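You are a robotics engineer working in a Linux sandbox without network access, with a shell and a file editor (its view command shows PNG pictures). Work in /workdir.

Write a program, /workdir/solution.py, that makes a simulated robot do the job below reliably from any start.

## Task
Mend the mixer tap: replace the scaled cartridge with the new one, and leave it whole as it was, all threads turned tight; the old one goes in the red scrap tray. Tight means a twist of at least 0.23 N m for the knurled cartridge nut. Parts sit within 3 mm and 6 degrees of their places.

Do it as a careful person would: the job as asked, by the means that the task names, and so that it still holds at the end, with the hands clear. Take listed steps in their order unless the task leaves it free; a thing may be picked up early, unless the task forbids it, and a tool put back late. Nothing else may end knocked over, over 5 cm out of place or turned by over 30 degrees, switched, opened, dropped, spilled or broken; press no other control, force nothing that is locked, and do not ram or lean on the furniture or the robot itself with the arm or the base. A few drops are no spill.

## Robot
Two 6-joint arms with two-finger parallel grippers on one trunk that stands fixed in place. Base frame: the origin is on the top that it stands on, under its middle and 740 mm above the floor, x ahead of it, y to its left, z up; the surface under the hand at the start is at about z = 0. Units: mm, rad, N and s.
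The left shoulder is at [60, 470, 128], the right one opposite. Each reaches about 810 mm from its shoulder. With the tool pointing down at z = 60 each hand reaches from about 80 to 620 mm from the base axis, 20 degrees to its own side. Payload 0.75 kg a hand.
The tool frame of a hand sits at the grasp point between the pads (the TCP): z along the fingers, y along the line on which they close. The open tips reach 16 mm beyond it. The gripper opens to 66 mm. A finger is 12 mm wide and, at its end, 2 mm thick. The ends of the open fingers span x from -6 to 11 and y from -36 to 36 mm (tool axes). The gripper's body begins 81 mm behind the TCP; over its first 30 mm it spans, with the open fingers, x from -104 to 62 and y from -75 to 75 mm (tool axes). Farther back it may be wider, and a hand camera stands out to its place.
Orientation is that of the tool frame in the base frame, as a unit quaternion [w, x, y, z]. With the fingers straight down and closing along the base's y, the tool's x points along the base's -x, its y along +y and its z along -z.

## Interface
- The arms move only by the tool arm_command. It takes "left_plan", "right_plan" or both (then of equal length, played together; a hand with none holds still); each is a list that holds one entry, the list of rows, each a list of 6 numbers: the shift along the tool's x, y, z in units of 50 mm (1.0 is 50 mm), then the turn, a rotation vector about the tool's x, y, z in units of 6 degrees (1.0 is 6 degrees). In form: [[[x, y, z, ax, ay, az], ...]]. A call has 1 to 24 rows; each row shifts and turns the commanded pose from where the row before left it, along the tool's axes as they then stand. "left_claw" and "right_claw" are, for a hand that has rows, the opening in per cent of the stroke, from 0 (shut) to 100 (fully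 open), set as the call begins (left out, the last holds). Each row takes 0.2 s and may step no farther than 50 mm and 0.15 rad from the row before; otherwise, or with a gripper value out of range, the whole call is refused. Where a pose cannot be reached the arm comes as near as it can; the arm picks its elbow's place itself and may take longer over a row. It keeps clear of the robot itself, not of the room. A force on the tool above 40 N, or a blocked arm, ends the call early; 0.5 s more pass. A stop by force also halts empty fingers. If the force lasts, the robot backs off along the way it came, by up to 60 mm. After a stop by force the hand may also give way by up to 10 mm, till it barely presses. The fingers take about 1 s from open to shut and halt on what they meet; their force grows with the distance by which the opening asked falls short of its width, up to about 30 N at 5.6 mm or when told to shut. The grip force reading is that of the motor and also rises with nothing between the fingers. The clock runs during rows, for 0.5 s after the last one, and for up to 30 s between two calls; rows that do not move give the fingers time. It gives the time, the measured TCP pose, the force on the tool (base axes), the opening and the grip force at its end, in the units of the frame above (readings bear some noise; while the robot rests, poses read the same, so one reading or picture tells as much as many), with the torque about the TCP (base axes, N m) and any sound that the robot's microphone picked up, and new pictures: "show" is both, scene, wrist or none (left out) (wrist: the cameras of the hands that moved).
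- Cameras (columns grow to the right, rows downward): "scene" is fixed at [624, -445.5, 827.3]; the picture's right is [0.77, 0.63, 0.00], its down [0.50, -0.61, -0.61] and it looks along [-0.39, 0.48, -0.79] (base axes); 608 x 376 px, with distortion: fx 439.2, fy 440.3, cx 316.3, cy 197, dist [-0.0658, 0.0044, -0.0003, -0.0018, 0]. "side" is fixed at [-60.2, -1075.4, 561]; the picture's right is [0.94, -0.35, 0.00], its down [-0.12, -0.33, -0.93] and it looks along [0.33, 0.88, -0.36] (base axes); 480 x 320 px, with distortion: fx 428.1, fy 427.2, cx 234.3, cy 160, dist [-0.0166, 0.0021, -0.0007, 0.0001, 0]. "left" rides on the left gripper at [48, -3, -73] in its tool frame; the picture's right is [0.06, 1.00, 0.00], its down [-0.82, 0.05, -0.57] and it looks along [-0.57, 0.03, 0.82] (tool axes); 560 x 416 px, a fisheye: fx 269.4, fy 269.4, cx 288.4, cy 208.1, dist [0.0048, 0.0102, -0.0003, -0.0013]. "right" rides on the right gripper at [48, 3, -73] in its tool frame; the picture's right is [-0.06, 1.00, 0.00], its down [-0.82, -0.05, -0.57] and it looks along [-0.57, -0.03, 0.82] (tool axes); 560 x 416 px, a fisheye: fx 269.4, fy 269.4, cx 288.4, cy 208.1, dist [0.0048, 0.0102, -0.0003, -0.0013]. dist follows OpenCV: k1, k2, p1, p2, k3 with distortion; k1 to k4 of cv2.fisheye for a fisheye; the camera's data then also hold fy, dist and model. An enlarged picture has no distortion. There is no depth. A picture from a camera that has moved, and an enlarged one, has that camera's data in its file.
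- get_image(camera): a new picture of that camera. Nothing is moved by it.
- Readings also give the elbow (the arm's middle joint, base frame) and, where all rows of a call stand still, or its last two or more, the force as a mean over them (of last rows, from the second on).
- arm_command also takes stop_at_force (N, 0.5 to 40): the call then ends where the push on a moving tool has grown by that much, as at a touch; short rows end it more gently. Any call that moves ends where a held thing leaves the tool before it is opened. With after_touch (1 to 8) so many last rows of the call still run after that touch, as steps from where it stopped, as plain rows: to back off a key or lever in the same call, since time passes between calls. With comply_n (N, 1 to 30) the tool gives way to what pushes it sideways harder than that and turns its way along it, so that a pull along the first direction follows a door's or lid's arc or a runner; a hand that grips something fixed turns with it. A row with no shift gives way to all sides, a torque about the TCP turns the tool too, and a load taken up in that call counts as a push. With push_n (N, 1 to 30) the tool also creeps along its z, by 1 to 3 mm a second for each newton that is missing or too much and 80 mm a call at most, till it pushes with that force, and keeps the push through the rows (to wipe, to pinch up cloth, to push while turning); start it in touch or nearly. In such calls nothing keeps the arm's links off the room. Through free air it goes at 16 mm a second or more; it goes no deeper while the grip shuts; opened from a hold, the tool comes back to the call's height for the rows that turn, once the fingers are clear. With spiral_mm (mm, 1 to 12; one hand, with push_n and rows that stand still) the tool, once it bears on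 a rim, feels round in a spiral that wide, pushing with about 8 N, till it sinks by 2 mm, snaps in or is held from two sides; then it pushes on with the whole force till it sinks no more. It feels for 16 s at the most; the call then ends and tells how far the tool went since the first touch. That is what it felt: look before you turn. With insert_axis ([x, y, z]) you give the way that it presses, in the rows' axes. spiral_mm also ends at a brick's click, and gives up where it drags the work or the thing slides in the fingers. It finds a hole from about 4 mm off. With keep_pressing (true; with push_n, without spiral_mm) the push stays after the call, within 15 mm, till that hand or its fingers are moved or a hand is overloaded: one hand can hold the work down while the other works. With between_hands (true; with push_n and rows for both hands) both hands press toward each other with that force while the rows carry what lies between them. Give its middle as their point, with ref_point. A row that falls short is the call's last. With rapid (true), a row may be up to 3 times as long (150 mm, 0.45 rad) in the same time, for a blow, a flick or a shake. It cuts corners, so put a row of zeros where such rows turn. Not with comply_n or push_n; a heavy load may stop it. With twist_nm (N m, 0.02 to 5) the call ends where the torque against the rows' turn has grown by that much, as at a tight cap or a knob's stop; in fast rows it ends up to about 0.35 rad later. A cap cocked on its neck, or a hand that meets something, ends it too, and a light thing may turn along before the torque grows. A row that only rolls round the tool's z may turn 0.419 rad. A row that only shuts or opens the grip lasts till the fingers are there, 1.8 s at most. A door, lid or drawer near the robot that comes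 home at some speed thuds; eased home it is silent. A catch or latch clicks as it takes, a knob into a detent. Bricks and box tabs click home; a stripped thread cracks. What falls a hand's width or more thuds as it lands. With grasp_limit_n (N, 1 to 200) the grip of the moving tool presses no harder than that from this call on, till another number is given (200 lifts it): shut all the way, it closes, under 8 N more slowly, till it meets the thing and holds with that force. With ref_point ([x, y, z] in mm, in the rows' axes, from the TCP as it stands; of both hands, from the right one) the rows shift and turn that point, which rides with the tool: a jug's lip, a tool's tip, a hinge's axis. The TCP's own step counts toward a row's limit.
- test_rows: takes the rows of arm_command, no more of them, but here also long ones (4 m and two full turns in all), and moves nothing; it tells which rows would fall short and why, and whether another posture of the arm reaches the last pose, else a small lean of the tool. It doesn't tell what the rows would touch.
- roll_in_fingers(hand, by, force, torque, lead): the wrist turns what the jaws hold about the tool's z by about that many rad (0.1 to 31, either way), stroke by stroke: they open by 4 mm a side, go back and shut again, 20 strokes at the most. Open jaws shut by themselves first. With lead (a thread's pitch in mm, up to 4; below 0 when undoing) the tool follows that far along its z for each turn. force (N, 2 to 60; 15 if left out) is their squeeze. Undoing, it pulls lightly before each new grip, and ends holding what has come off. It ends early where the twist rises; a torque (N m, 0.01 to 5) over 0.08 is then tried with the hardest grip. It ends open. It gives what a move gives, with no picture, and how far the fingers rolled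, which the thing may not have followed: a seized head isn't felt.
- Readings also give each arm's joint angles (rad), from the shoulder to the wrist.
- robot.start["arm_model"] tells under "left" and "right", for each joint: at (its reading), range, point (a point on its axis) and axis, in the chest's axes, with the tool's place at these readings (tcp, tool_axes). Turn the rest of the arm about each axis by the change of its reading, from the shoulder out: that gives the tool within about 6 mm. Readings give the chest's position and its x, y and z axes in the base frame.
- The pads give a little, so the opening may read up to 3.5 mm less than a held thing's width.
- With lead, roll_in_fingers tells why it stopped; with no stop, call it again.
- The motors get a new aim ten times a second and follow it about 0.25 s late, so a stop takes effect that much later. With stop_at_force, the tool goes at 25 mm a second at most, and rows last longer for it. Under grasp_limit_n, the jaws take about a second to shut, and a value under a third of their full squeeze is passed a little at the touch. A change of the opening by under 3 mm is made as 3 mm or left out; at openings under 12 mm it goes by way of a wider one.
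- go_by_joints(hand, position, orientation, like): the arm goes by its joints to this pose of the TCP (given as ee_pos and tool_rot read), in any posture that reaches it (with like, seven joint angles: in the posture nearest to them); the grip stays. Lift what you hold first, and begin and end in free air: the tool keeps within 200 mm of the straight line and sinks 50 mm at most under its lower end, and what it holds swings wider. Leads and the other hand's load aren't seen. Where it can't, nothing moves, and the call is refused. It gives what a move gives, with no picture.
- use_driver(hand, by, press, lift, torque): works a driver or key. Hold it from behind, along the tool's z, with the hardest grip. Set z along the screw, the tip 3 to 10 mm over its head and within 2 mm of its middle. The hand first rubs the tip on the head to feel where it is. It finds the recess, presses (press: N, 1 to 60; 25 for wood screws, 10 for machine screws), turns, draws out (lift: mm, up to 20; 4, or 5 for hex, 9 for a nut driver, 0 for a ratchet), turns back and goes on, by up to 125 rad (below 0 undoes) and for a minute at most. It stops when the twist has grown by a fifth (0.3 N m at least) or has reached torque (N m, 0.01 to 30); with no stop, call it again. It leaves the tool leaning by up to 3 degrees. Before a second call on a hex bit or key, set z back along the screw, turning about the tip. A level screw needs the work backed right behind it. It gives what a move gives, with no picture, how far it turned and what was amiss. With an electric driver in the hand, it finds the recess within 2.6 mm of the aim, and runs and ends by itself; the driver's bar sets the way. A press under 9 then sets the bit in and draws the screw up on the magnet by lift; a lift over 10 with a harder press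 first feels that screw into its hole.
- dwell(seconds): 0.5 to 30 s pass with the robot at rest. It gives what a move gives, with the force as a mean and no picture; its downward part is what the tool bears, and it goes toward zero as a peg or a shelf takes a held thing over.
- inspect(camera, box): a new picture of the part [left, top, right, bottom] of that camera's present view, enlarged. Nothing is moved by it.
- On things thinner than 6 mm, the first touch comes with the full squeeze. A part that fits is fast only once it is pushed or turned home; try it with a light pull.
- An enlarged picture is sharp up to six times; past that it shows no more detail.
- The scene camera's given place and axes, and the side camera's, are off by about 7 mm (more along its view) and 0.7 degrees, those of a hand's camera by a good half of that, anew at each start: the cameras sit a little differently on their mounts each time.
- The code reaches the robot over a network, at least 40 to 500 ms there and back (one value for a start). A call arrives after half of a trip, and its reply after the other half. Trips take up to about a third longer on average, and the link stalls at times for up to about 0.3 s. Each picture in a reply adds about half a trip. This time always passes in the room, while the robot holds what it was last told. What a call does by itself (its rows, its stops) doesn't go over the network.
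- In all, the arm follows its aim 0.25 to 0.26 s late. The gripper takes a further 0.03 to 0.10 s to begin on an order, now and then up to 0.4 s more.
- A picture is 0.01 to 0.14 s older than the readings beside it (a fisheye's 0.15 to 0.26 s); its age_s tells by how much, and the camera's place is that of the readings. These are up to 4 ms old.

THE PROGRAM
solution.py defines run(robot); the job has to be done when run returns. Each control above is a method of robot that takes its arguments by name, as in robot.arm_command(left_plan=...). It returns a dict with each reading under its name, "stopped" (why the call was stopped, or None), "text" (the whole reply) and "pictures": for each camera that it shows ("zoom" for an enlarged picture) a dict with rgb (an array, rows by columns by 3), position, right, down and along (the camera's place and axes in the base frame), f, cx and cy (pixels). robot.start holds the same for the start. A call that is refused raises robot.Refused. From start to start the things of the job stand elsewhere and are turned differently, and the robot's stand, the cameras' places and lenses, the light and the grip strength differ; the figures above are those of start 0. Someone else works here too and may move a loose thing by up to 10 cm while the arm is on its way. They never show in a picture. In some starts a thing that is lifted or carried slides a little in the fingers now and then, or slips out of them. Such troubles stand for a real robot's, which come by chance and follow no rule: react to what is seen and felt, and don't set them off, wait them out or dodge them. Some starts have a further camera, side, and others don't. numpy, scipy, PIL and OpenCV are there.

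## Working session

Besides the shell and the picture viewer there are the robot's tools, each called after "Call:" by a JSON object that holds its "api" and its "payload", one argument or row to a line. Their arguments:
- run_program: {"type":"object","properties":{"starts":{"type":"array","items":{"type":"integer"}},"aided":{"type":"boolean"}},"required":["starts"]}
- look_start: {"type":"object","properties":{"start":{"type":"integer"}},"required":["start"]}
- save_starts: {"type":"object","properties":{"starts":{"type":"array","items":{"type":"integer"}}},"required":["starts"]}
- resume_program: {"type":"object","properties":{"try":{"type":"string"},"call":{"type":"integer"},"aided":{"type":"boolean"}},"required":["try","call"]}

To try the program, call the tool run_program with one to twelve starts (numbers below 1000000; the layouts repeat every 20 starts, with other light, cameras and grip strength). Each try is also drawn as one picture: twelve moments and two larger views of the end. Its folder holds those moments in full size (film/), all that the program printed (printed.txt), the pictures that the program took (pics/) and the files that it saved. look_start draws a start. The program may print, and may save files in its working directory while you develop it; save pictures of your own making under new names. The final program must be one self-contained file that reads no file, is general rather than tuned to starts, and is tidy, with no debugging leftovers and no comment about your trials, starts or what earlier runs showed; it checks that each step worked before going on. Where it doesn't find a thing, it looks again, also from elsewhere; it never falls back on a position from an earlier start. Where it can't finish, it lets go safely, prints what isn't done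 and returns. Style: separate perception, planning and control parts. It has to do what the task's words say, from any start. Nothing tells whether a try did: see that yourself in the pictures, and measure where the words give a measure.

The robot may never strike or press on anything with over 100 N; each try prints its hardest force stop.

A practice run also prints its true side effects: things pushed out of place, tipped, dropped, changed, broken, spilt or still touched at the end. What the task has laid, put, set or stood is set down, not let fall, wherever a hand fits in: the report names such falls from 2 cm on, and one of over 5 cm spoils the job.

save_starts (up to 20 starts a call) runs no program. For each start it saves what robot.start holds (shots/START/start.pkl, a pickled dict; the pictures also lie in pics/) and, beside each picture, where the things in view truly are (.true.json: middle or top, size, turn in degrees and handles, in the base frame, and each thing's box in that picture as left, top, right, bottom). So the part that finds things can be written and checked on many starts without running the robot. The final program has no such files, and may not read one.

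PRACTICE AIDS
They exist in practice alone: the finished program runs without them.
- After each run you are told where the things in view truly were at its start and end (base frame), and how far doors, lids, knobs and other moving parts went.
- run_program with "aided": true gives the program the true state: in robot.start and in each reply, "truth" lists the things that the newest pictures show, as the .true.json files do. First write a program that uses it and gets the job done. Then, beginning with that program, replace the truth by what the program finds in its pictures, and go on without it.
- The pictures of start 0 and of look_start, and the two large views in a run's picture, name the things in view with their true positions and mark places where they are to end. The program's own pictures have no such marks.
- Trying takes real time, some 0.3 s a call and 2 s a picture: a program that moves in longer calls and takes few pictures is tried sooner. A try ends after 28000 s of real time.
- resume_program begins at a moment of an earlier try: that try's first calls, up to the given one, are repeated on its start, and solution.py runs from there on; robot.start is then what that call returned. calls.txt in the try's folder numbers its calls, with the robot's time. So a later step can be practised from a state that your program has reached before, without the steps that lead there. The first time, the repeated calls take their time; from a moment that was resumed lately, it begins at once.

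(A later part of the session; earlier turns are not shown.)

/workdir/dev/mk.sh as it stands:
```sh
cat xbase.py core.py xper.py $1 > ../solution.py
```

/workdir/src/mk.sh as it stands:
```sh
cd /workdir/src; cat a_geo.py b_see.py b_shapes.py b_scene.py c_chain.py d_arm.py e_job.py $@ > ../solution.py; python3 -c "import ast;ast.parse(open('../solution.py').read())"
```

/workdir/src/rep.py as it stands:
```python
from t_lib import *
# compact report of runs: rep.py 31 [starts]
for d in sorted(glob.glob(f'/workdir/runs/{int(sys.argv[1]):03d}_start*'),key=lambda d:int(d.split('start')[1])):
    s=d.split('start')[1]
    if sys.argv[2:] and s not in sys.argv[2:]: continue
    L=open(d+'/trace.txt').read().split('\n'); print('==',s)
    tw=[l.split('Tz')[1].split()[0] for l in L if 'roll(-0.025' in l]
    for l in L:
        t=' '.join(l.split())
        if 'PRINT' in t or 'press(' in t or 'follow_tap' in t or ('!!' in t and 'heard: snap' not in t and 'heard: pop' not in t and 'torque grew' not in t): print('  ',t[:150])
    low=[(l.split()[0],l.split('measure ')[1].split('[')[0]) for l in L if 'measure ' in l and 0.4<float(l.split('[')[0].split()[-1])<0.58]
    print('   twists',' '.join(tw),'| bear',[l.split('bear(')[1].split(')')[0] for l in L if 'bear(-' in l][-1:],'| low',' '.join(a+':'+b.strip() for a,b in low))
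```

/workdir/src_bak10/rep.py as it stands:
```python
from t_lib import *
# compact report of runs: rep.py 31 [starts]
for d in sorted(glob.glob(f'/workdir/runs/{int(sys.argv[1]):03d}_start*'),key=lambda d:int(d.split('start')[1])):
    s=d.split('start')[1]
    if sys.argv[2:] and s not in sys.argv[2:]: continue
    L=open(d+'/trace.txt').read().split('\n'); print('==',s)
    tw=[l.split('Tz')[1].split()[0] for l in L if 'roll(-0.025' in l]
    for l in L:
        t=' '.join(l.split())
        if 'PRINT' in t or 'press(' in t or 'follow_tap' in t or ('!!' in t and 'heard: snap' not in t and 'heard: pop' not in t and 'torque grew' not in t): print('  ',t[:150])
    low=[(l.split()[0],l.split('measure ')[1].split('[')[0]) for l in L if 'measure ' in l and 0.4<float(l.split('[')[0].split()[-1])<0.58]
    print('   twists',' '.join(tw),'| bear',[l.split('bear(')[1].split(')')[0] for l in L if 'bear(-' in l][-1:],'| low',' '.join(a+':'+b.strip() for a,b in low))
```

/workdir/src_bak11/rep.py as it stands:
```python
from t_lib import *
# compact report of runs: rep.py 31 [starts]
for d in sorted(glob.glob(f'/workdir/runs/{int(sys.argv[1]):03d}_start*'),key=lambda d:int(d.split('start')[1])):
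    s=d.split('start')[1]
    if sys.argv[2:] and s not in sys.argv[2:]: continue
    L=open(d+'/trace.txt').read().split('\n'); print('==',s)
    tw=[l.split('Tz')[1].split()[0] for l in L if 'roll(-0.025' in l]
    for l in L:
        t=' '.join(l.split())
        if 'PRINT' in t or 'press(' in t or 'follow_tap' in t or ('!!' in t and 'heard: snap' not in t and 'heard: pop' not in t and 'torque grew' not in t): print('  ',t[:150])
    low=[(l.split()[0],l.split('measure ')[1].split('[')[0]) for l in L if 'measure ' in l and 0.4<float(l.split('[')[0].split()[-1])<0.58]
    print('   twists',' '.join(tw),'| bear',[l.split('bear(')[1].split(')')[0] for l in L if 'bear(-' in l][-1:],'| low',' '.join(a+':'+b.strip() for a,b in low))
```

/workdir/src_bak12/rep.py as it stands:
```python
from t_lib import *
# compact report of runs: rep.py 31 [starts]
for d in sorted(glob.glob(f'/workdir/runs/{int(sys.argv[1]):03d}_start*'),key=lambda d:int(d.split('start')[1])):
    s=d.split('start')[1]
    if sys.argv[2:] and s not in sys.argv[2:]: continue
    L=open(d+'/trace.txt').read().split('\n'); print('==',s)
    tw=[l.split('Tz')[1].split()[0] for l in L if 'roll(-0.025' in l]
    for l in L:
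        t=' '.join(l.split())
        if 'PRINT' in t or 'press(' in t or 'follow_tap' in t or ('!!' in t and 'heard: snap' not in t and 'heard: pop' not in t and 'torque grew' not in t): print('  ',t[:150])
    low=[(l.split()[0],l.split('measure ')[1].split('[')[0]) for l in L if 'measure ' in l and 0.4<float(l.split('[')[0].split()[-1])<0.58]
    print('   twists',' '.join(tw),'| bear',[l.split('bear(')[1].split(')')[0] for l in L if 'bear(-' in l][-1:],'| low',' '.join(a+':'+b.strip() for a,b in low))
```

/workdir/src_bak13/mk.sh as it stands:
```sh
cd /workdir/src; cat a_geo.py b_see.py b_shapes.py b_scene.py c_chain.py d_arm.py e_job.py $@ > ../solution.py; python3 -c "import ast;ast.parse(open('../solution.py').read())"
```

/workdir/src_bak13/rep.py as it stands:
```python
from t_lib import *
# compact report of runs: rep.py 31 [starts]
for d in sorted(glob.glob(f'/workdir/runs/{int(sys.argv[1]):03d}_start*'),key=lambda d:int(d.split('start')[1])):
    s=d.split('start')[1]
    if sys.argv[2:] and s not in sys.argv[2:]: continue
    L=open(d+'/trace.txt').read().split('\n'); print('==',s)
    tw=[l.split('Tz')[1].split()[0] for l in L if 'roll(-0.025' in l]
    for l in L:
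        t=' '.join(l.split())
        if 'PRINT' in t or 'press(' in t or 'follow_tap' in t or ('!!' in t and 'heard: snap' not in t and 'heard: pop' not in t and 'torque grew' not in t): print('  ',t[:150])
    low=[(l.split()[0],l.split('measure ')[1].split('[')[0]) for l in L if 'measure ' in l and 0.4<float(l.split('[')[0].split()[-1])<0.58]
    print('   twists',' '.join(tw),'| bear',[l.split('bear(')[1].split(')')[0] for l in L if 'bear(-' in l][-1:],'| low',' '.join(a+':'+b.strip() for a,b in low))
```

View /workdir/v/a.png

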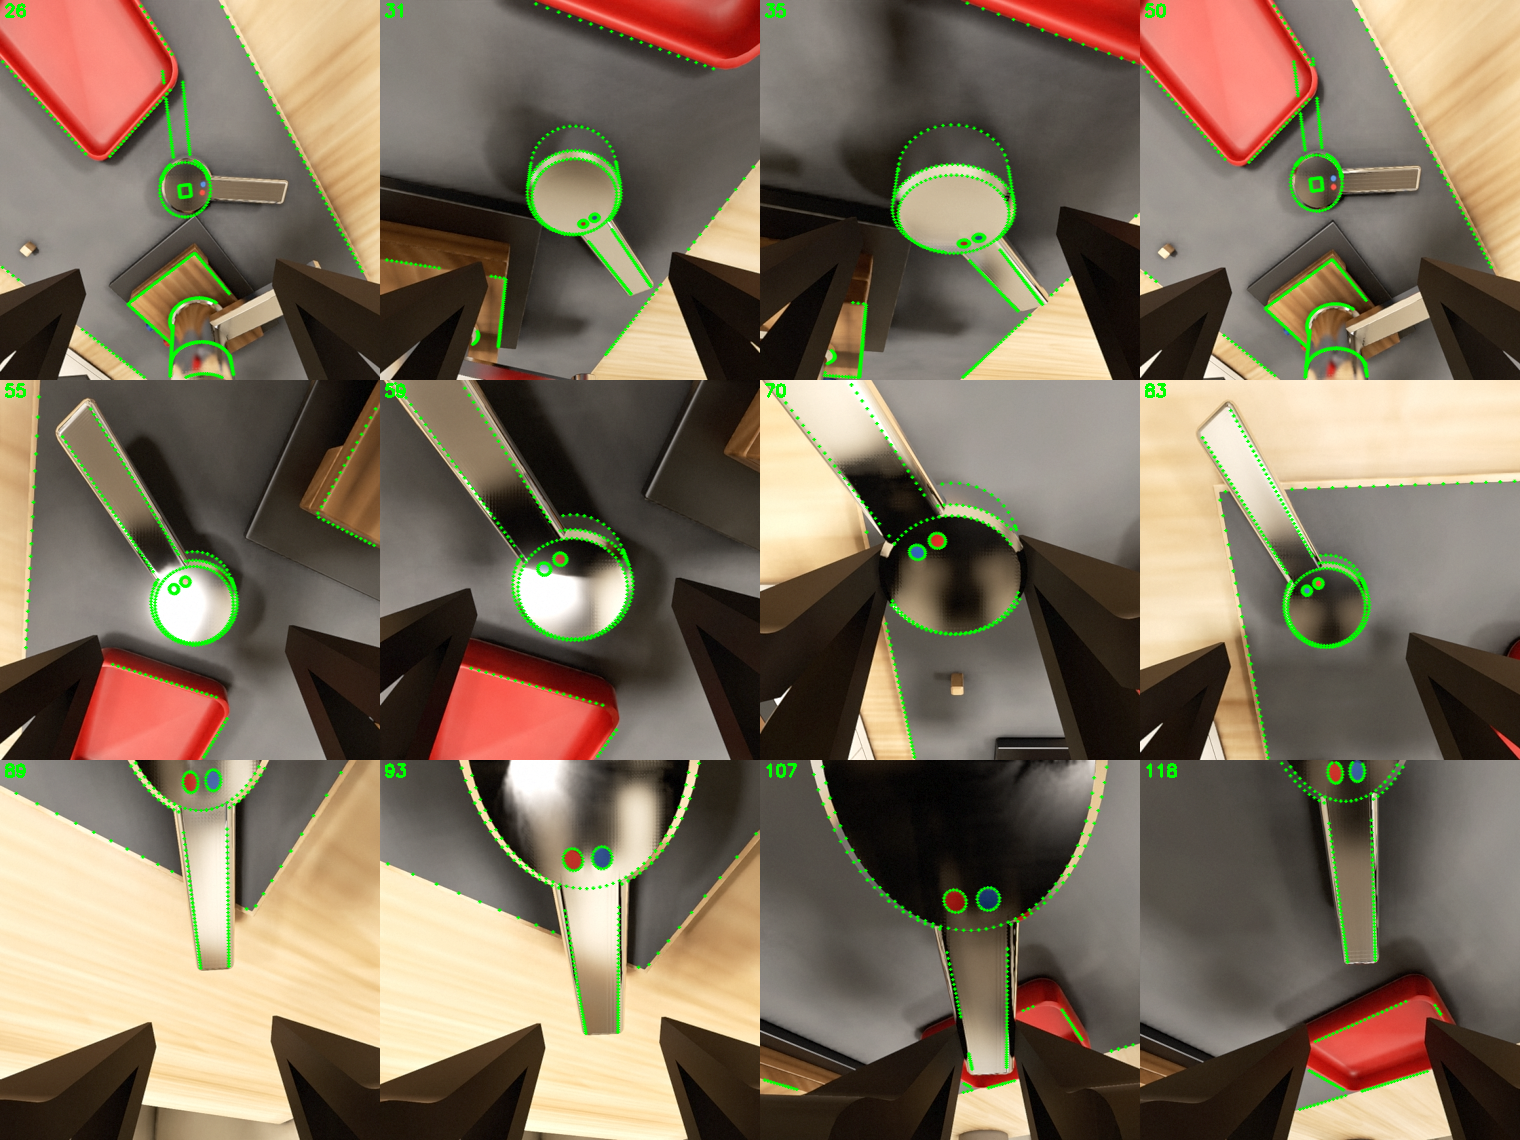

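```bash
cd /workdir/src; sh mk.sh; cp ../solution.py ../final_v14.py; rm -rf ../src_bak14; cp -r ../src ../src_bak14; sh mk.sh dbg.py
```

```text
(no output)
```

Call:
{"api": "run_program", "payload": {
  "starts": [278,289,290,291,292,293,294,295,296,297,298,299]
}}

```text
start 278: the program ran to its end; ended at 886 s after 550 calls; force stops 0; side effects: none; picture: runs/088_start278/film.png
truly, at the start (base frame, mm): new cartridge middle [171.0, 96.0, 38.0], turned 135.0 degrees; cartridge cover middle [220.0, -20.0, 124.0], turned -90.0 degrees; mixer lever middle [191.0, -20.0, 156.0], turned -90.0 degrees; mixer scrap top [155.0, -225.0, 13.0], turned -90.0 degrees; basin mixer tap middle [192.0, -20.0, 63.0], turned -90.0 degrees; tap leaflet middle [483.0, -51.0, 133.0], turned -90.0 degrees; grey work board middle [210.0, -20.0, 11.0], turned -90.0 degrees; red scrap tray middle [155.0, -225.0, 20.0], turned -90.0 degrees
truly, at the end (base frame, mm): new cartridge middle [222.0, -22.0, 130.0], turned -3.0 degrees; cartridge cover middle [222.0, -22.0, 124.0], turned -93.0 degrees; mixer lever middle [193.0, -22.0, 156.0], turned -90.0 degrees; scaled cartridge middle [156.0, -226.0, 42.0], turned 28.0 degrees; mixer scrap top [155.0, -225.0, 13.0], turned -90.0 degrees; red scrap tray middle [155.0, -225.0, 20.0], turned -90.0 degrees; tap leaflet middle [483.0, -51.0, 133.0], turned -90.0 degrees
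256 Trouble: the new cartridge has moved
547 The tap is mended.
calls 551 pics 93 clock 886.1 real 1748 cpu 53

start 289: the program ran to its end; ended at 954 s after 620 calls; force stops 1, the hardest at 40 N; side effects: none; picture: runs/088_start289/film.png
truly, at the start (base frame, mm): new cartridge middle [350.0, 163.0, 38.0], turned -45.0 degrees; cartridge cover middle [370.0, 30.0, 124.0], turned -90.0 degrees; mixer lever middle [341.0, 30.0, 156.0], turned -90.0 degrees; mixer scrap top [305.0, -175.0, 13.0], turned -90.0 degrees; basin mixer tap middle [342.0, 30.0, 63.0], turned -90.0 degrees; red scrap tray middle [305.0, -175.0, 20.0], turned -90.0 degrees; grey work board middle [360.0, 30.0, 11.0], turned -90.0 degrees; tap leaflet middle [626.0, 43.0, 133.0], turned -94.0 degrees
truly, at the end (base frame, mm): cartridge cover middle [371.0, 31.0, 124.0], turned -82.0 degrees; mixer lever middle [342.0, 32.0, 156.0], turned -89.0 degrees; scaled cartridge middle [305.0, -174.0, 42.0], turned -150.0 degrees; mixer scrap top [305.0, -175.0, 13.0], turned -90.0 degrees; red scrap tray middle [305.0, -175.0, 20.0], turned -90.0 degrees; basin mixer tap middle [342.0, 32.0, 63.0], turned -90.0 degrees
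204 Trouble: the nut slipped out of the fingers
273 Trouble: the new cartridge has moved
617 The tap is mended.
calls 621 pics 117 clock 954.1 real 1854 cpu 79

start 290: the program ran to its end; ended at 900 s after 537 calls; force stops 0; side effects: none; picture: runs/088_start290/film.png
truly, at the start (base frame, mm): new cartridge middle [298.0, 102.0, 38.0], turned -80.0 degrees; cartridge cover middle [320.0, -20.0, 124.0], turned -90.0 degrees; mixer lever middle [291.0, -20.0, 156.0], turned -90.0 degrees; mixer scrap top [255.0, -225.0, 13.0], turned -90.0 degrees; basin mixer tap middle [292.0, -20.0, 63.0], turned -90.0 degrees; red scrap tray middle [255.0, -225.0, 20.0], turned -90.0 degrees; grey work board middle [310.0, -20.0, 11.0], turned -90.0 degrees; tap leaflet middle [583.0, -63.0, 133.0], turned -90.0 degrees
truly, at the end (base frame, mm): new cartridge middle [321.0, -22.0, 130.0], turned -92.0 degrees; cartridge cover middle [320.0, -22.0, 124.0], turned -94.0 degrees; knurled cartridge nut middle [321.0, -22.0, 121.0], turned 114.0 degrees; mixer lever middle [292.0, -21.0, 156.0], turned -92.0 degrees; scaled cartridge middle [255.0, -225.0, 42.0], turned -120.0 degrees; mixer scrap top [255.0, -225.0, 13.0], turned -90.0 degrees; red scrap tray middle [255.0, -225.0, 20.0], turned -90.0 degrees; tap leaflet middle [583.0, -63.0, 133.0], turned -90.0 degrees
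534 The tap is mended.
calls 538 pics 91 clock 900.1 real 1704 cpu 42

start 291: the program ran to its end; ended at 942 s after 553 calls; force stops 0; side effects: none; picture: runs/088_start291/film.png
truly, at the start (base frame, mm): new cartridge middle [207.0, 204.0, 38.0], turned -143.0 degrees; cartridge cover middle [220.0, -20.0, 124.0], turned -90.0 degrees; mixer lever middle [191.0, -20.0, 156.0], turned -90.0 degrees; mixer scrap top [155.0, -225.0, 13.0], turned -90.0 degrees; basin mixer tap middle [192.0, -20.0, 63.0], turned -90.0 degrees; grey work board middle [210.0, -20.0, 11.0], turned -90.0 degrees; tap leaflet middle [487.0, -27.0, 133.0], turned -87.0 degrees; red scrap tray middle [155.0, -225.0, 20.0], turned -90.0 degrees
truly, at the end (base frame, mm): new cartridge middle [220.0, -21.0, 130.0], turned 179.0 degrees; cartridge cover middle [221.0, -21.0, 124.0], turned -91.0 degrees; mixer lever middle [191.0, -21.0, 156.0], turned -91.0 degrees; scaled cartridge middle [156.0, -228.0, 42.0], turned 30.0 degrees; mixer scrap top [155.0, -225.0, 13.0], turned -90.0 degrees; red scrap tray middle [155.0, -225.0, 20.0], turned -90.0 degrees; tap leaflet middle [487.0, -27.0, 133.0], turned -87.0 degrees
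550 The tap is mended.
calls 554 pics 95 clock 941.5 real 1827 cpu 48

start 292: the program ran to its end; ended at 887 s after 555 calls; force stops 0; side effects: none; picture: runs/088_start292/film.png
truly, at the start (base frame, mm): new cartridge middle [375.0, 217.0, 38.0], turned 170.0 degrees; cartridge cover middle [320.0, 30.0, 124.0], turned -90.0 degrees; mixer lever middle [291.0, 30.0, 156.0], turned -90.0 degrees; mixer scrap top [255.0, -175.0, 13.0], turned -90.0 degrees; basin mixer tap middle [292.0, 30.0, 63.0], turned -90.0 degrees; red scrap tray middle [255.0, -175.0, 20.0], turned -90.0 degrees; grey work board middle [310.0, 30.0, 11.0], turned -90.0 degrees; tap leaflet middle [578.0, 24.0, 133.0], turned -89.0 degrees
truly, at the end (base frame, mm): cartridge cover middle [320.0, 32.0, 124.0], turned -96.0 degrees; mixer lever middle [291.0, 31.0, 156.0], turned -89.0 degrees; scaled cartridge middle [253.0, -175.0, 42.0], turned -120.0 degrees; mixer scrap top [255.0, -175.0, 13.0], turned -90.0 degrees; red scrap tray middle [255.0, -175.0, 20.0], turned -90.0 degrees
552 The tap is mended.
calls 556 pics 101 clock 887.2 real 1700 cpu 54

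start 293: the program ran to its end; ended at 836 s after 538 calls; force stops 1, the hardest at 40 N; side effects: none; picture: runs/088_start293/film.png
truly, at the start (base frame, mm): new cartridge middle [410.0, 56.0, 38.0], turned 136.0 degrees; cartridge cover middle [320.0, 30.0, 124.0], turned -90.0 degrees; mixer lever middle [291.0, 30.0, 156.0], turned -90.0 degrees; mixer scrap top [255.0, -175.0, 13.0], turned -90.0 degrees; basin mixer tap middle [292.0, 30.0, 63.0], turned -90.0 degrees; red scrap tray middle [255.0, -175.0, 20.0], turned -90.0 degrees; grey work board middle [310.0, 30.0, 11.0], turned -90.0 degrees; tap leaflet middle [581.0, 38.0, 133.0], turned -90.0 degrees
truly, at the end (base frame, mm): new cartridge middle [322.0, 30.0, 130.0], turned -3.0 degrees; cartridge cover middle [322.0, 30.0, 124.0], turned -90.0 degrees; mixer lever middle [293.0, 30.0, 156.0], turned -90.0 degrees; scaled cartridge middle [253.0, -177.0, 42.0], turned -120.0 degrees; mixer scrap top [255.0, -174.0, 13.0], turned -90.0 degrees; red scrap tray middle [255.0, -174.0, 20.0], turned -90.0 degrees
535 The tap is mended.
calls 539 pics 93 clock 836.1 real 1615 cpu 40

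start 294: the program ran to its end; ended at 846 s after 527 calls; force stops 0; side effects: none; picture: runs/088_start294/film.png
truly, at the start (base frame, mm): new cartridge middle [196.0, 178.0, 38.0], turned -100.0 degrees; cartridge cover middle [220.0, -20.0, 124.0], turned -90.0 degrees; mixer lever middle [191.0, -20.0, 156.0], turned -90.0 degrees; mixer scrap top [155.0, -225.0, 13.0], turned -90.0 degrees; basin mixer tap middle [192.0, -20.0, 63.0], turned -90.0 degrees; tap leaflet middle [481.0, 21.0, 133.0], turned -91.0 degrees; grey work board middle [210.0, -20.0, 11.0], turned -90.0 degrees; red scrap tray middle [155.0, -225.0, 20.0], turned -90.0 degrees
truly, at the end (base frame, mm): new cartridge middle [221.0, -19.0, 130.0], turned 1.0 degrees; cartridge cover middle [221.0, -20.0, 124.0], turned -90.0 degrees; mixer lever middle [192.0, -20.0, 156.0], turned -90.0 degrees; scaled cartridge middle [156.0, -227.0, 42.0], turned 0.0 degrees; mixer scrap top [155.0, -226.0, 13.0], turned -90.0 degrees; red scrap tray middle [155.0, -226.0, 20.0], turned -90.0 degrees; tap leaflet middle [481.0, 21.0, 133.0], turned -91.0 degrees
524 The tap is mended.
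calls 528 pics 95 clock 845.5 real 1651 cpu 45

start 295: the program ran to its end; ended at 859 s after 531 calls; force stops 1, the hardest at 40 N; side effects: none; picture: runs/088_start295/film.png
truly, at the start (base frame, mm): new cartridge middle [415.0, -1.0, 38.0], turned 121.0 degrees; cartridge cover middle [320.0, 30.0, 124.0], turned -90.0 degrees; mixer lever middle [291.0, 30.0, 156.0], turned -90.0 degrees; mixer scrap top [255.0, -175.0, 13.0], turned -90.0 degrees; basin mixer tap middle [292.0, 30.0, 63.0], turned -90.0 degrees; grey work board middle [310.0, 30.0, 11.0], turned -90.0 degrees; red scrap tray middle [255.0, -175.0, 20.0], turned -90.0 degrees; tap leaflet middle [585.0, 49.0, 133.0], turned -92.0 degrees
truly, at the end (base frame, mm): new cartridge middle [320.0, 31.0, 130.0], turned 89.0 degrees; cartridge cover middle [320.0, 30.0, 124.0], turned -91.0 degrees; mixer lever middle [291.0, 31.0, 156.0], turned -90.0 degrees; scaled cartridge middle [253.0, -175.0, 42.0], turned -120.0 degrees; mixer scrap top [255.0, -175.0, 13.0], turned -90.0 degrees; red scrap tray middle [255.0, -175.0, 20.0], turned -90.0 degrees
528 The tap is mended.
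calls 532 pics 91 clock 859.3 real 1712 cpu 42

start 296: the program ran to its end; ended at 1015 s after 601 calls; force stops 2, the hardest at 40 N; side effects: none; picture: runs/088_start296/film.png
truly, at the start (base frame, mm): new cartridge middle [317.0, 202.0, 38.0], turned -78.0 degrees; cartridge cover middle [320.0, 30.0, 124.0], turned -90.0 degrees; mixer lever middle [291.0, 30.0, 156.0], turned -90.0 degrees; mixer scrap top [255.0, -175.0, 13.0], turned -90.0 degrees; basin mixer tap middle [292.0, 30.0, 63.0], turned -90.0 degrees; red scrap tray middle [255.0, -175.0, 20.0], turned -90.0 degrees; grey work board middle [310.0, 30.0, 11.0], turned -90.0 degrees; tap leaflet middle [591.0, 32.0, 133.0], turned -90.0 degrees
truly, at the end (base frame, mm): new cartridge middle [323.0, 30.0, 130.0], turned -4.0 degrees; cartridge cover middle [323.0, 29.0, 124.0], turned -90.0 degrees; mixer lever middle [294.0, 32.0, 156.0], turned -94.0 degrees; scaled cartridge middle [254.0, -176.0, 42.0], turned -149.0 degrees; mixer scrap top [255.0, -175.0, 13.0], turned -90.0 degrees; red scrap tray middle [255.0, -175.0, 20.0], turned -90.0 degrees
333 Trouble: the nut is not where it was
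598 The tap is mended.
calls 602 pics 112 clock 1015.2 real 1905 cpu 60

start 297: the program ran to its end; ended at 808 s after 532 calls; force stops 0; side effects: none; picture: runs/088_start297/film.png
truly, at the start (base frame, mm): new cartridge middle [338.0, 257.0, 38.0], turned 165.0 degrees; cartridge cover middle [320.0, 80.0, 124.0], turned -90.0 degrees; mixer lever middle [291.0, 80.0, 156.0], turned -90.0 degrees; mixer scrap top [255.0, -125.0, 13.0], turned -90.0 degrees; basin mixer tap middle [292.0, 80.0, 63.0], turned -90.0 degrees; red scrap tray middle [255.0, -125.0, 20.0], turned -90.0 degrees; grey work board middle [310.0, 80.0, 11.0], turned -90.0 degrees; tap leaflet middle [598.0, 111.0, 133.0], turned -91.0 degrees
truly, at the end (base frame, mm): new cartridge middle [320.0, 81.0, 130.0], turned 90.0 degrees; cartridge cover middle [320.0, 81.0, 124.0], turned -88.0 degrees; mixer lever middle [291.0, 81.0, 156.0], turned -90.0 degrees; scaled cartridge middle [254.0, -122.0, 42.0], turned -150.0 degrees; mixer scrap top [255.0, -125.0, 13.0], turned -90.0 degrees; red scrap tray middle [255.0, -125.0, 20.0], turned -90.0 degrees; tap leaflet middle [598.0, 111.0, 133.0], turned -91.0 degrees; basin mixer tap middle [291.0, 81.0, 63.0], turned -90.0 degrees; grey work board middle [310.0, 80.0, 11.0], turned -90.0 degrees
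529 The tap is mended.
calls 533 pics 102 clock 807.6 real 1570 cpu 52

start 298: the program ran to its end; ended at 871 s after 551 calls; force stops 0; side effects: none; picture: runs/088_start298/film.png
truly, at the start (base frame, mm): new cartridge middle [171.0, 96.0, 38.0], turned 135.0 degrees; cartridge cover middle [220.0, -20.0, 124.0], turned -90.0 degrees; mixer lever middle [191.0, -20.0, 156.0], turned -90.0 degrees; mixer scrap top [155.0, -225.0, 13.0], turned -90.0 degrees; basin mixer tap middle [192.0, -20.0, 63.0], turned -90.0 degrees; tap leaflet middle [483.0, -51.0, 133.0], turned -90.0 degrees; grey work board middle [210.0, -20.0, 11.0], turned -90.0 degrees; red scrap tray middle [155.0, -225.0, 20.0], turned -90.0 degrees
truly, at the end (base frame, mm): new cartridge middle [220.0, -21.0, 130.0], turned 179.0 degrees; cartridge cover middle [220.0, -21.0, 124.0], turned -86.0 degrees; mixer lever middle [191.0, -21.0, 156.0], turned -91.0 degrees; scaled cartridge middle [157.0, -226.0, 42.0], turned 30.0 degrees; mixer scrap top [155.0, -225.0, 13.0], turned -90.0 degrees; red scrap tray middle [155.0, -225.0, 20.0], turned -90.0 degrees; tap leaflet middle [483.0, -51.0, 133.0], turned -90.0 degrees
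254 Trouble: the new cartridge has moved
548 The tap is mended.
calls 552 pics 95 clock 870.9 real 1698 cpu 40

start 299: the program ran to its end; ended at 850 s after 560 calls; force stops 1, the hardest at 40 N; side effects: none; picture: runs/088_start299/film.png
truly, at the start (base frame, mm): new cartridge middle [372.0, 190.0, 38.0], turned 88.0 degrees; cartridge cover middle [370.0, -20.0, 124.0], turned -90.0 degrees; mixer lever middle [341.0, -20.0, 156.0], turned -90.0 degrees; mixer scrap top [305.0, -225.0, 13.0], turned -90.0 degrees; basin mixer tap middle [342.0, -20.0, 63.0], turned -90.0 degrees; red scrap tray middle [305.0, -225.0, 20.0], turned -90.0 degrees; grey work board middle [360.0, -20.0, 11.0], turned -90.0 degrees; tap leaflet middle [633.0, -36.0, 133.0], turned -91.0 degrees
truly, at the end (base frame, mm): new cartridge middle [371.0, -20.0, 130.0], turned 89.0 degrees; cartridge cover middle [371.0, -21.0, 124.0], turned -91.0 degrees; knurled cartridge nut middle [371.0, -20.0, 121.0], turned 77.0 degrees; mixer lever middle [342.0, -20.0, 156.0], turned -90.0 degrees; scaled cartridge middle [304.0, -225.0, 42.0], turned -150.0 degrees; mixer scrap top [305.0, -225.0, 13.0], turned -90.0 degrees; red scrap tray middle [305.0, -225.0, 20.0], turned -90.0 degrees
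557 The tap is mended.
calls 561 pics 93 clock 849.5 real 1637 cpu 38
```

```bash
cd /workdir; cp final_v14.py solution.py; md5sum solution.py; cd src; python3 rep.py 88 | cut -c1-210
```

```text
28fb9df255bf4bb3a3c5400896478a6b  solution.py
== 278
   5 follow_tap(camera)
   30 follow_tap(camera)
   49 follow_tap(camera)
   69 follow_tap(camera)
   256 PRINT Trouble: the new cartridge has moved
   477 follow_tap(camera)
   493 follow_tap(camera)
   547 PRINT The tap is mended.
   twists 0.17 0.29 0.25 0.20 0.32 0.37 0.37 | bear ['-16'] | low 5:tap 0.57 23:new cartridge 0.44 23:new cartridge 0.43 23:new cartridge 0.43 49:tap 0.47 477:tap 0.46 493:tap 0.50 493:tap 0.57
== 289
   204 !! heard: thud | stopped in row 13 (left hand): the held thing left the tool; the commanded pose is now the measured one
   204 PRINT Trouble: the nut slipped out of the fingers
   273 PRINT Trouble: the new cartridge has moved
   617 PRINT The tap is mended.
   twists 0.22 0.34 0.27 0.20 0.35 0.40 | bear ['-16'] | low 29:scrap tray 0.56 29:scrap tray 0.56 223:nut 0.51 223:nut 0.45 356:nut 0.53 360:nut 0.55
== 290
   66 follow_tap(camera)
   110 follow_tap(camera)
   534 PRINT The tap is mended.
   twists 0.13 0.29 0.32 0.36 0.37 | bear ['-16'] | low 
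== 291
   54 follow_tap(camera)
   147 follow_tap(camera)
   488 follow_tap(camera)
   550 PRINT The tap is mended.
   twists 0.17 0.30 0.30 0.25 0.16 0.24 0.29 0.39 0.42 | bear ['-14'] | low 29:new cartridge 0.44 29:new cartridge 0.43 265:new cartridge 0.55
== 292
   140 follow_tap(camera)
   266 follow_tap(camera)
   552 PRINT The tap is mended.
   twists 0.13 0.19 0.25 0.31 0.29 0.37 0.46 | bear ['-18'] | low 
== 293
   425 follow_tap(camera)
   535 PRINT The tap is mended.
   twists 0.16 0.36 0.42 | bear ['-18'] | low 21:scrap tray 0.48 21:scrap tray 0.43 21:scrap tray 0.41 31:new cartridge 0.49 31:new cartridge 0.51 31:new cartridge 0.47
== 294
   491 !! the left tool went since the first touch: [0.2, 1.1, -11.7] | stopped in row 8 (left hand): it sank and bears again, or is held from two sides;
   491 press(6) {'spiral_mm': 3} [ 1.7 2.2 145. ] y1 t1.4
   524 PRINT The tap is mended.
   twists 0.24 0.31 0.44 | bear ['-20'] | low 29:new cartridge 0.55 29:new cartridge 0.44 29:new cartridge 0.49
== 295
   86 follow_tap(camera)
   528 PRINT The tap is mended.
   twists 0.23 0.35 0.31 0.35 0.22 0.30 0.36 | bear ['-20'] | low 24:new cartridge 0.42 24:new cartridge 0.42
== 296
   326 follow_tap(camera)
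   333 follow_tap(camera)
   333 PRINT Trouble: the nut is not where it was
   498 !! the left tool went since the first touch: [-3.8, 1.2, -9.1] | stopped in row 8 (left hand): it sank and bears again, or is held from two sides;
   498 press(6) {'spiral_mm': 3} [ 2.8 2.1 124.7] y-3 t3.0
   598 PRINT The tap is mended.
   twists 0.26 0.31 0.32 0.42 | bear ['-22'] | low 20:scrap tray 0.41 341:nut 0.41 507:cover 0.44 510:cover 0.47 510:cover 0.55
== 297
   92 follow_tap(camera)
   529 PRINT The tap is mended.
   twists 0.18 0.31 0.41 0.41 | bear ['-16'] | low 
== 298
   254 PRINT Trouble: the new cartridge has moved
   487 follow_tap(camera)
   548 PRINT The tap is mended.
   twists 0.23 0.32 0.30 0.15 0.16 0.24 0.37 0.41 | bear ['-14'] | low 23:new cartridge 0.42 94:cover 0.49 94:cover 0.53
== 299
   49 follow_tap(camera)
   557 PRINT The tap is mended.
   twists 0.25 0.30 0.36 0.45 | bear ['-18'] | low 20:scrap tray 0.51 20:scrap tray 0.51 23:new cartridge 0.55 23:new cartridge 0.53 62:lever 0.41
```

```bash
cd /workdir; diff final_v12.py solution.py; awk 'length>120' solution.py | wc -l; sed -n 1,28p solution.py; grep -nE "open\(|pickle|truth|start [0-9]|trial" solution.py
```

```text
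118a119
>         self.glare = np.float32(self.rgb.min(2) > 245)
143a145,147
>     def glares(self, pixels):
>         return self.sample(pixels, self.glare) > 0.5
> 
321c325
<     of its visible edges that was found and the number of points in that share.
---
>     of its visible edges that was found and the number of points in that share. Edges lost in glare do not count.
343c347
<                         marks.append((edge[shown, 0], *clearest))
---
>                         marks.append((edge[shown, 0], *clearest, view.glares(pixels[shown, 0])))
353c357
<                                    for target, view, points, across, _, _ in groups])
---
>                                    for target, view, points, across, *_ in groups])
355c359
<         places, trust = (np.concatenate([group[i] for group in groups]) for i in (4, 5))
---
>         places, trust, glare = (np.concatenate([group[i] for group in groups]) for i in (4, 5, 6))
370a375
>         met, owner = met[met | ~glare], owner[met | ~glare]
471,472c476,478
<     stands on its foot, and pull while it sits on the tap; width is that of the last one used. lying and inverted are
<     the stances in which it may land, righted those in which to let it go so that it stands.
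---
>     stands on its foot, spare where the fingers have no room there, and pull while it sits on the tap; width is that of
>     the last one used. lying and inverted are the stances in which it may land, righted those in which to let it go so
>     that it stands.
478c484,485
<         self.holds, self.pull, self.width, self.laid, self.failed_grips = holds, holds[0], holds[0].width, False, []
---
>         self.holds, self.pull, self.spare, self.width = holds, holds[0], None, holds[0].width
>         self.laid, self.failed_grips = False, []
510a518
>         self.lever.spare = handle_edges._replace(pose=upright([-60, 0, 19]))
809a818,823
> def hemmed_in(scene, part):
>     """Tells whether the part has a spare hold, and is so close to something else that it may need it."""
>     others = [thing for thing in scene.things if thing is not part]
>     return bool(part.spare and not part.parent and clearance(carry(part.placed, [3 * UP, 70 * UP]), others) < 45)
> 
> 
812,813c826,830
<     from_above = part.pull if part.parent is scene.tap else part.holds[0]
<     holds, leans = ([from_above], LEANS) if pose[2, 2] > 0.7 else (part.holds, ALL_LEANS)
---
>     first, *others = part.holds
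>     if pose[2, 2] < -0.7:  # upside down, a part is held nearer to its foot, so that the fingertips stay off the board
>         first = first._replace(pose=upright(min(first.pose[2, 3], part.height - 13.5) * UP))
>     standing = [part.pull if part.parent is scene.tap else first] + [part.spare] * hemmed_in(scene, part)
>     holds, leans = (standing, LEANS) if pose[2, 2] > 0.7 else ([first, *others], ALL_LEANS)
867c884,885
<         cost = 12 * (np.pi - tilt_of(tool)) + hand.parked + stance_cost(scene, hand, part, part.parent, pose, grip)
---
>         cost = 12 * (np.pi - tilt_of(tool)) + hand.parked + 100 * hand.glare
>         cost += stance_cost(scene, hand, part, part.parent, pose, grip)
902,903c920,921
<     def spots(stances):
<         return [place for hand in hands for place in plan_spots(scene, [hand], part, turned(stances), 110)]
---
>     def spots(stances, room=110):
>         return [place for hand in hands for place in plan_spots(scene, [hand], part, turned(stances), room)]
907a926,927
>     if part.stands:
>         return spots([np.eye(4)], 80)
980a1001
>         self.glare = self.lens.glare.mean()
1282,1283c1303,1304
<         """The hand that reaches over the point with the less stretched arm."""
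<         def stretch(hand):
---
>         """The hand that reaches over the point with the less stretched arm, unless its camera is dazzled."""
>         def cost(hand):
1285c1306
<             return miss / 50 - joints[2]
---
>             return miss / 50 - joints[2] + 2 * hand.glare
1287c1308
<         return min(self.hands, key=stretch)
---
>         return min(self.hands, key=cost)
1328c1349,1351
<             if not hand.creep(raised(goal, height), pace, tolerance):
---
>             arrived = hand.creep(raised(goal, height), pace, tolerance)
>             grounded = not part.parent and hand.pose[2, 3] < goal[2, 3] + 3.5  # tips may touch beside a loose part
>             if not (arrived or grounded):
1433c1456
<         """Sets a part that has fallen over upright again, in several moves if that cannot be done in one."""
---
>         """Sets a part that has fallen upright again, with room round it, in several moves if one will not do."""
1436c1459
<             if part.stands:
---
>             if part.stands and not hemmed_in(self.scene, part):
1439c1462
<         raise Trouble(f"the {part.name} still lies on its side")
---
>         raise Trouble(f"the {part.name} does not stand free yet")
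0
"""Replaces the cartridge of a mixer tap.

The program has four parts: geometry, perception (edge models fitted to the pictures), planning (grips, places
and paths) and control (the arms and the steps of the job). Lengths are in mm and angles in rad. Poses are 4 x 4
matrices in the frame of the work board: its origin is on the table under the tap, x points to the back, z up.
"""

import itertools
from collections import namedtuple

import cv2
import numpy as np
from scipy.spatial.transform import Rotation


class Trouble(Exception):
    """A step did not work, but may be tried again."""


class Fatal(Exception):
    """The job cannot be finished."""


# ----------------------------------------------------------------------------------------------------------------------
# Geometry
# ----------------------------------------------------------------------------------------------------------------------

UP = np.array([0.0, 0.0, 1.0])
```

```bash
cd /workdir; for s in 289 293 295 296 299; do echo "== $s"; grep -n -i -B1 -A1 '!!.*force' runs/088_start$s/trace.txt | cut -c1-190 | sed 's/  */ /g'; done
```

```text
== 289
74-47 bear(6) [ 0.3 -0.7 166. ] F-13
75:48 !! heard: pop | stopped in row 3 (left hand): the force on the tool passed its limit at 40 N (the readings are from after the stop); the commanded pose is now the measured one
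76-48 tug(60) [ 10.1 -8.4 197. ]
== 293
70-46 bear(6) [ 1.2 -2.1 164.6] F-14
71:47 !! heard: pop | stopped in row 3 (left hand): the force on the tool passed its limit at 40 N (the readings are from after the stop); the commanded pose is now the measured one
72-47 tug(60) [ 4.7 -4. 176.3]
== 295
62-35 bear(6) [ 2.2 -1.2 164.6] F-12
63:36 !! heard: pop | stopped in row 3 (left hand): the force on the tool passed its limit at 40 N (the readings are from after the stop); the commanded pose is now the measured one
64-36 tug(60) [ 7.1 -7.5 188.2]
== 296
90-68 bear(6) [ 1.2 -0.6 161.3] F-16
91:69 !! heard: pop | stopped in row 4 (left hand): the force on the tool passed its limit at 40 N (the readings are from after the stop); the commanded pose is now the measured one
92-69 tug(60) [ 6.4 -5.9 177.4]
--
517-591 bear(-20) [ 4.4 -2.7 183.8] F20
518:592 !! heard: snap | stopped in row 2 (left hand): the force on the tool passed its limit at 40 N (the readings are from after the stop); the commanded pose is now the measured one
519-592 bear(-22) [ 4.2 -2.8 183.3] F-6
== 299
62-40 bear(6) [ -1. 0.3 162.7] F-7
63:41 !! heard: pop | stopped in row 4 (left hand): the force on the tool passed its limit at 40 N (the readings are from after the stop); the commanded pose is now the measured one
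64-41 tug(60) [ 8.1 -8.9 188.6]
```

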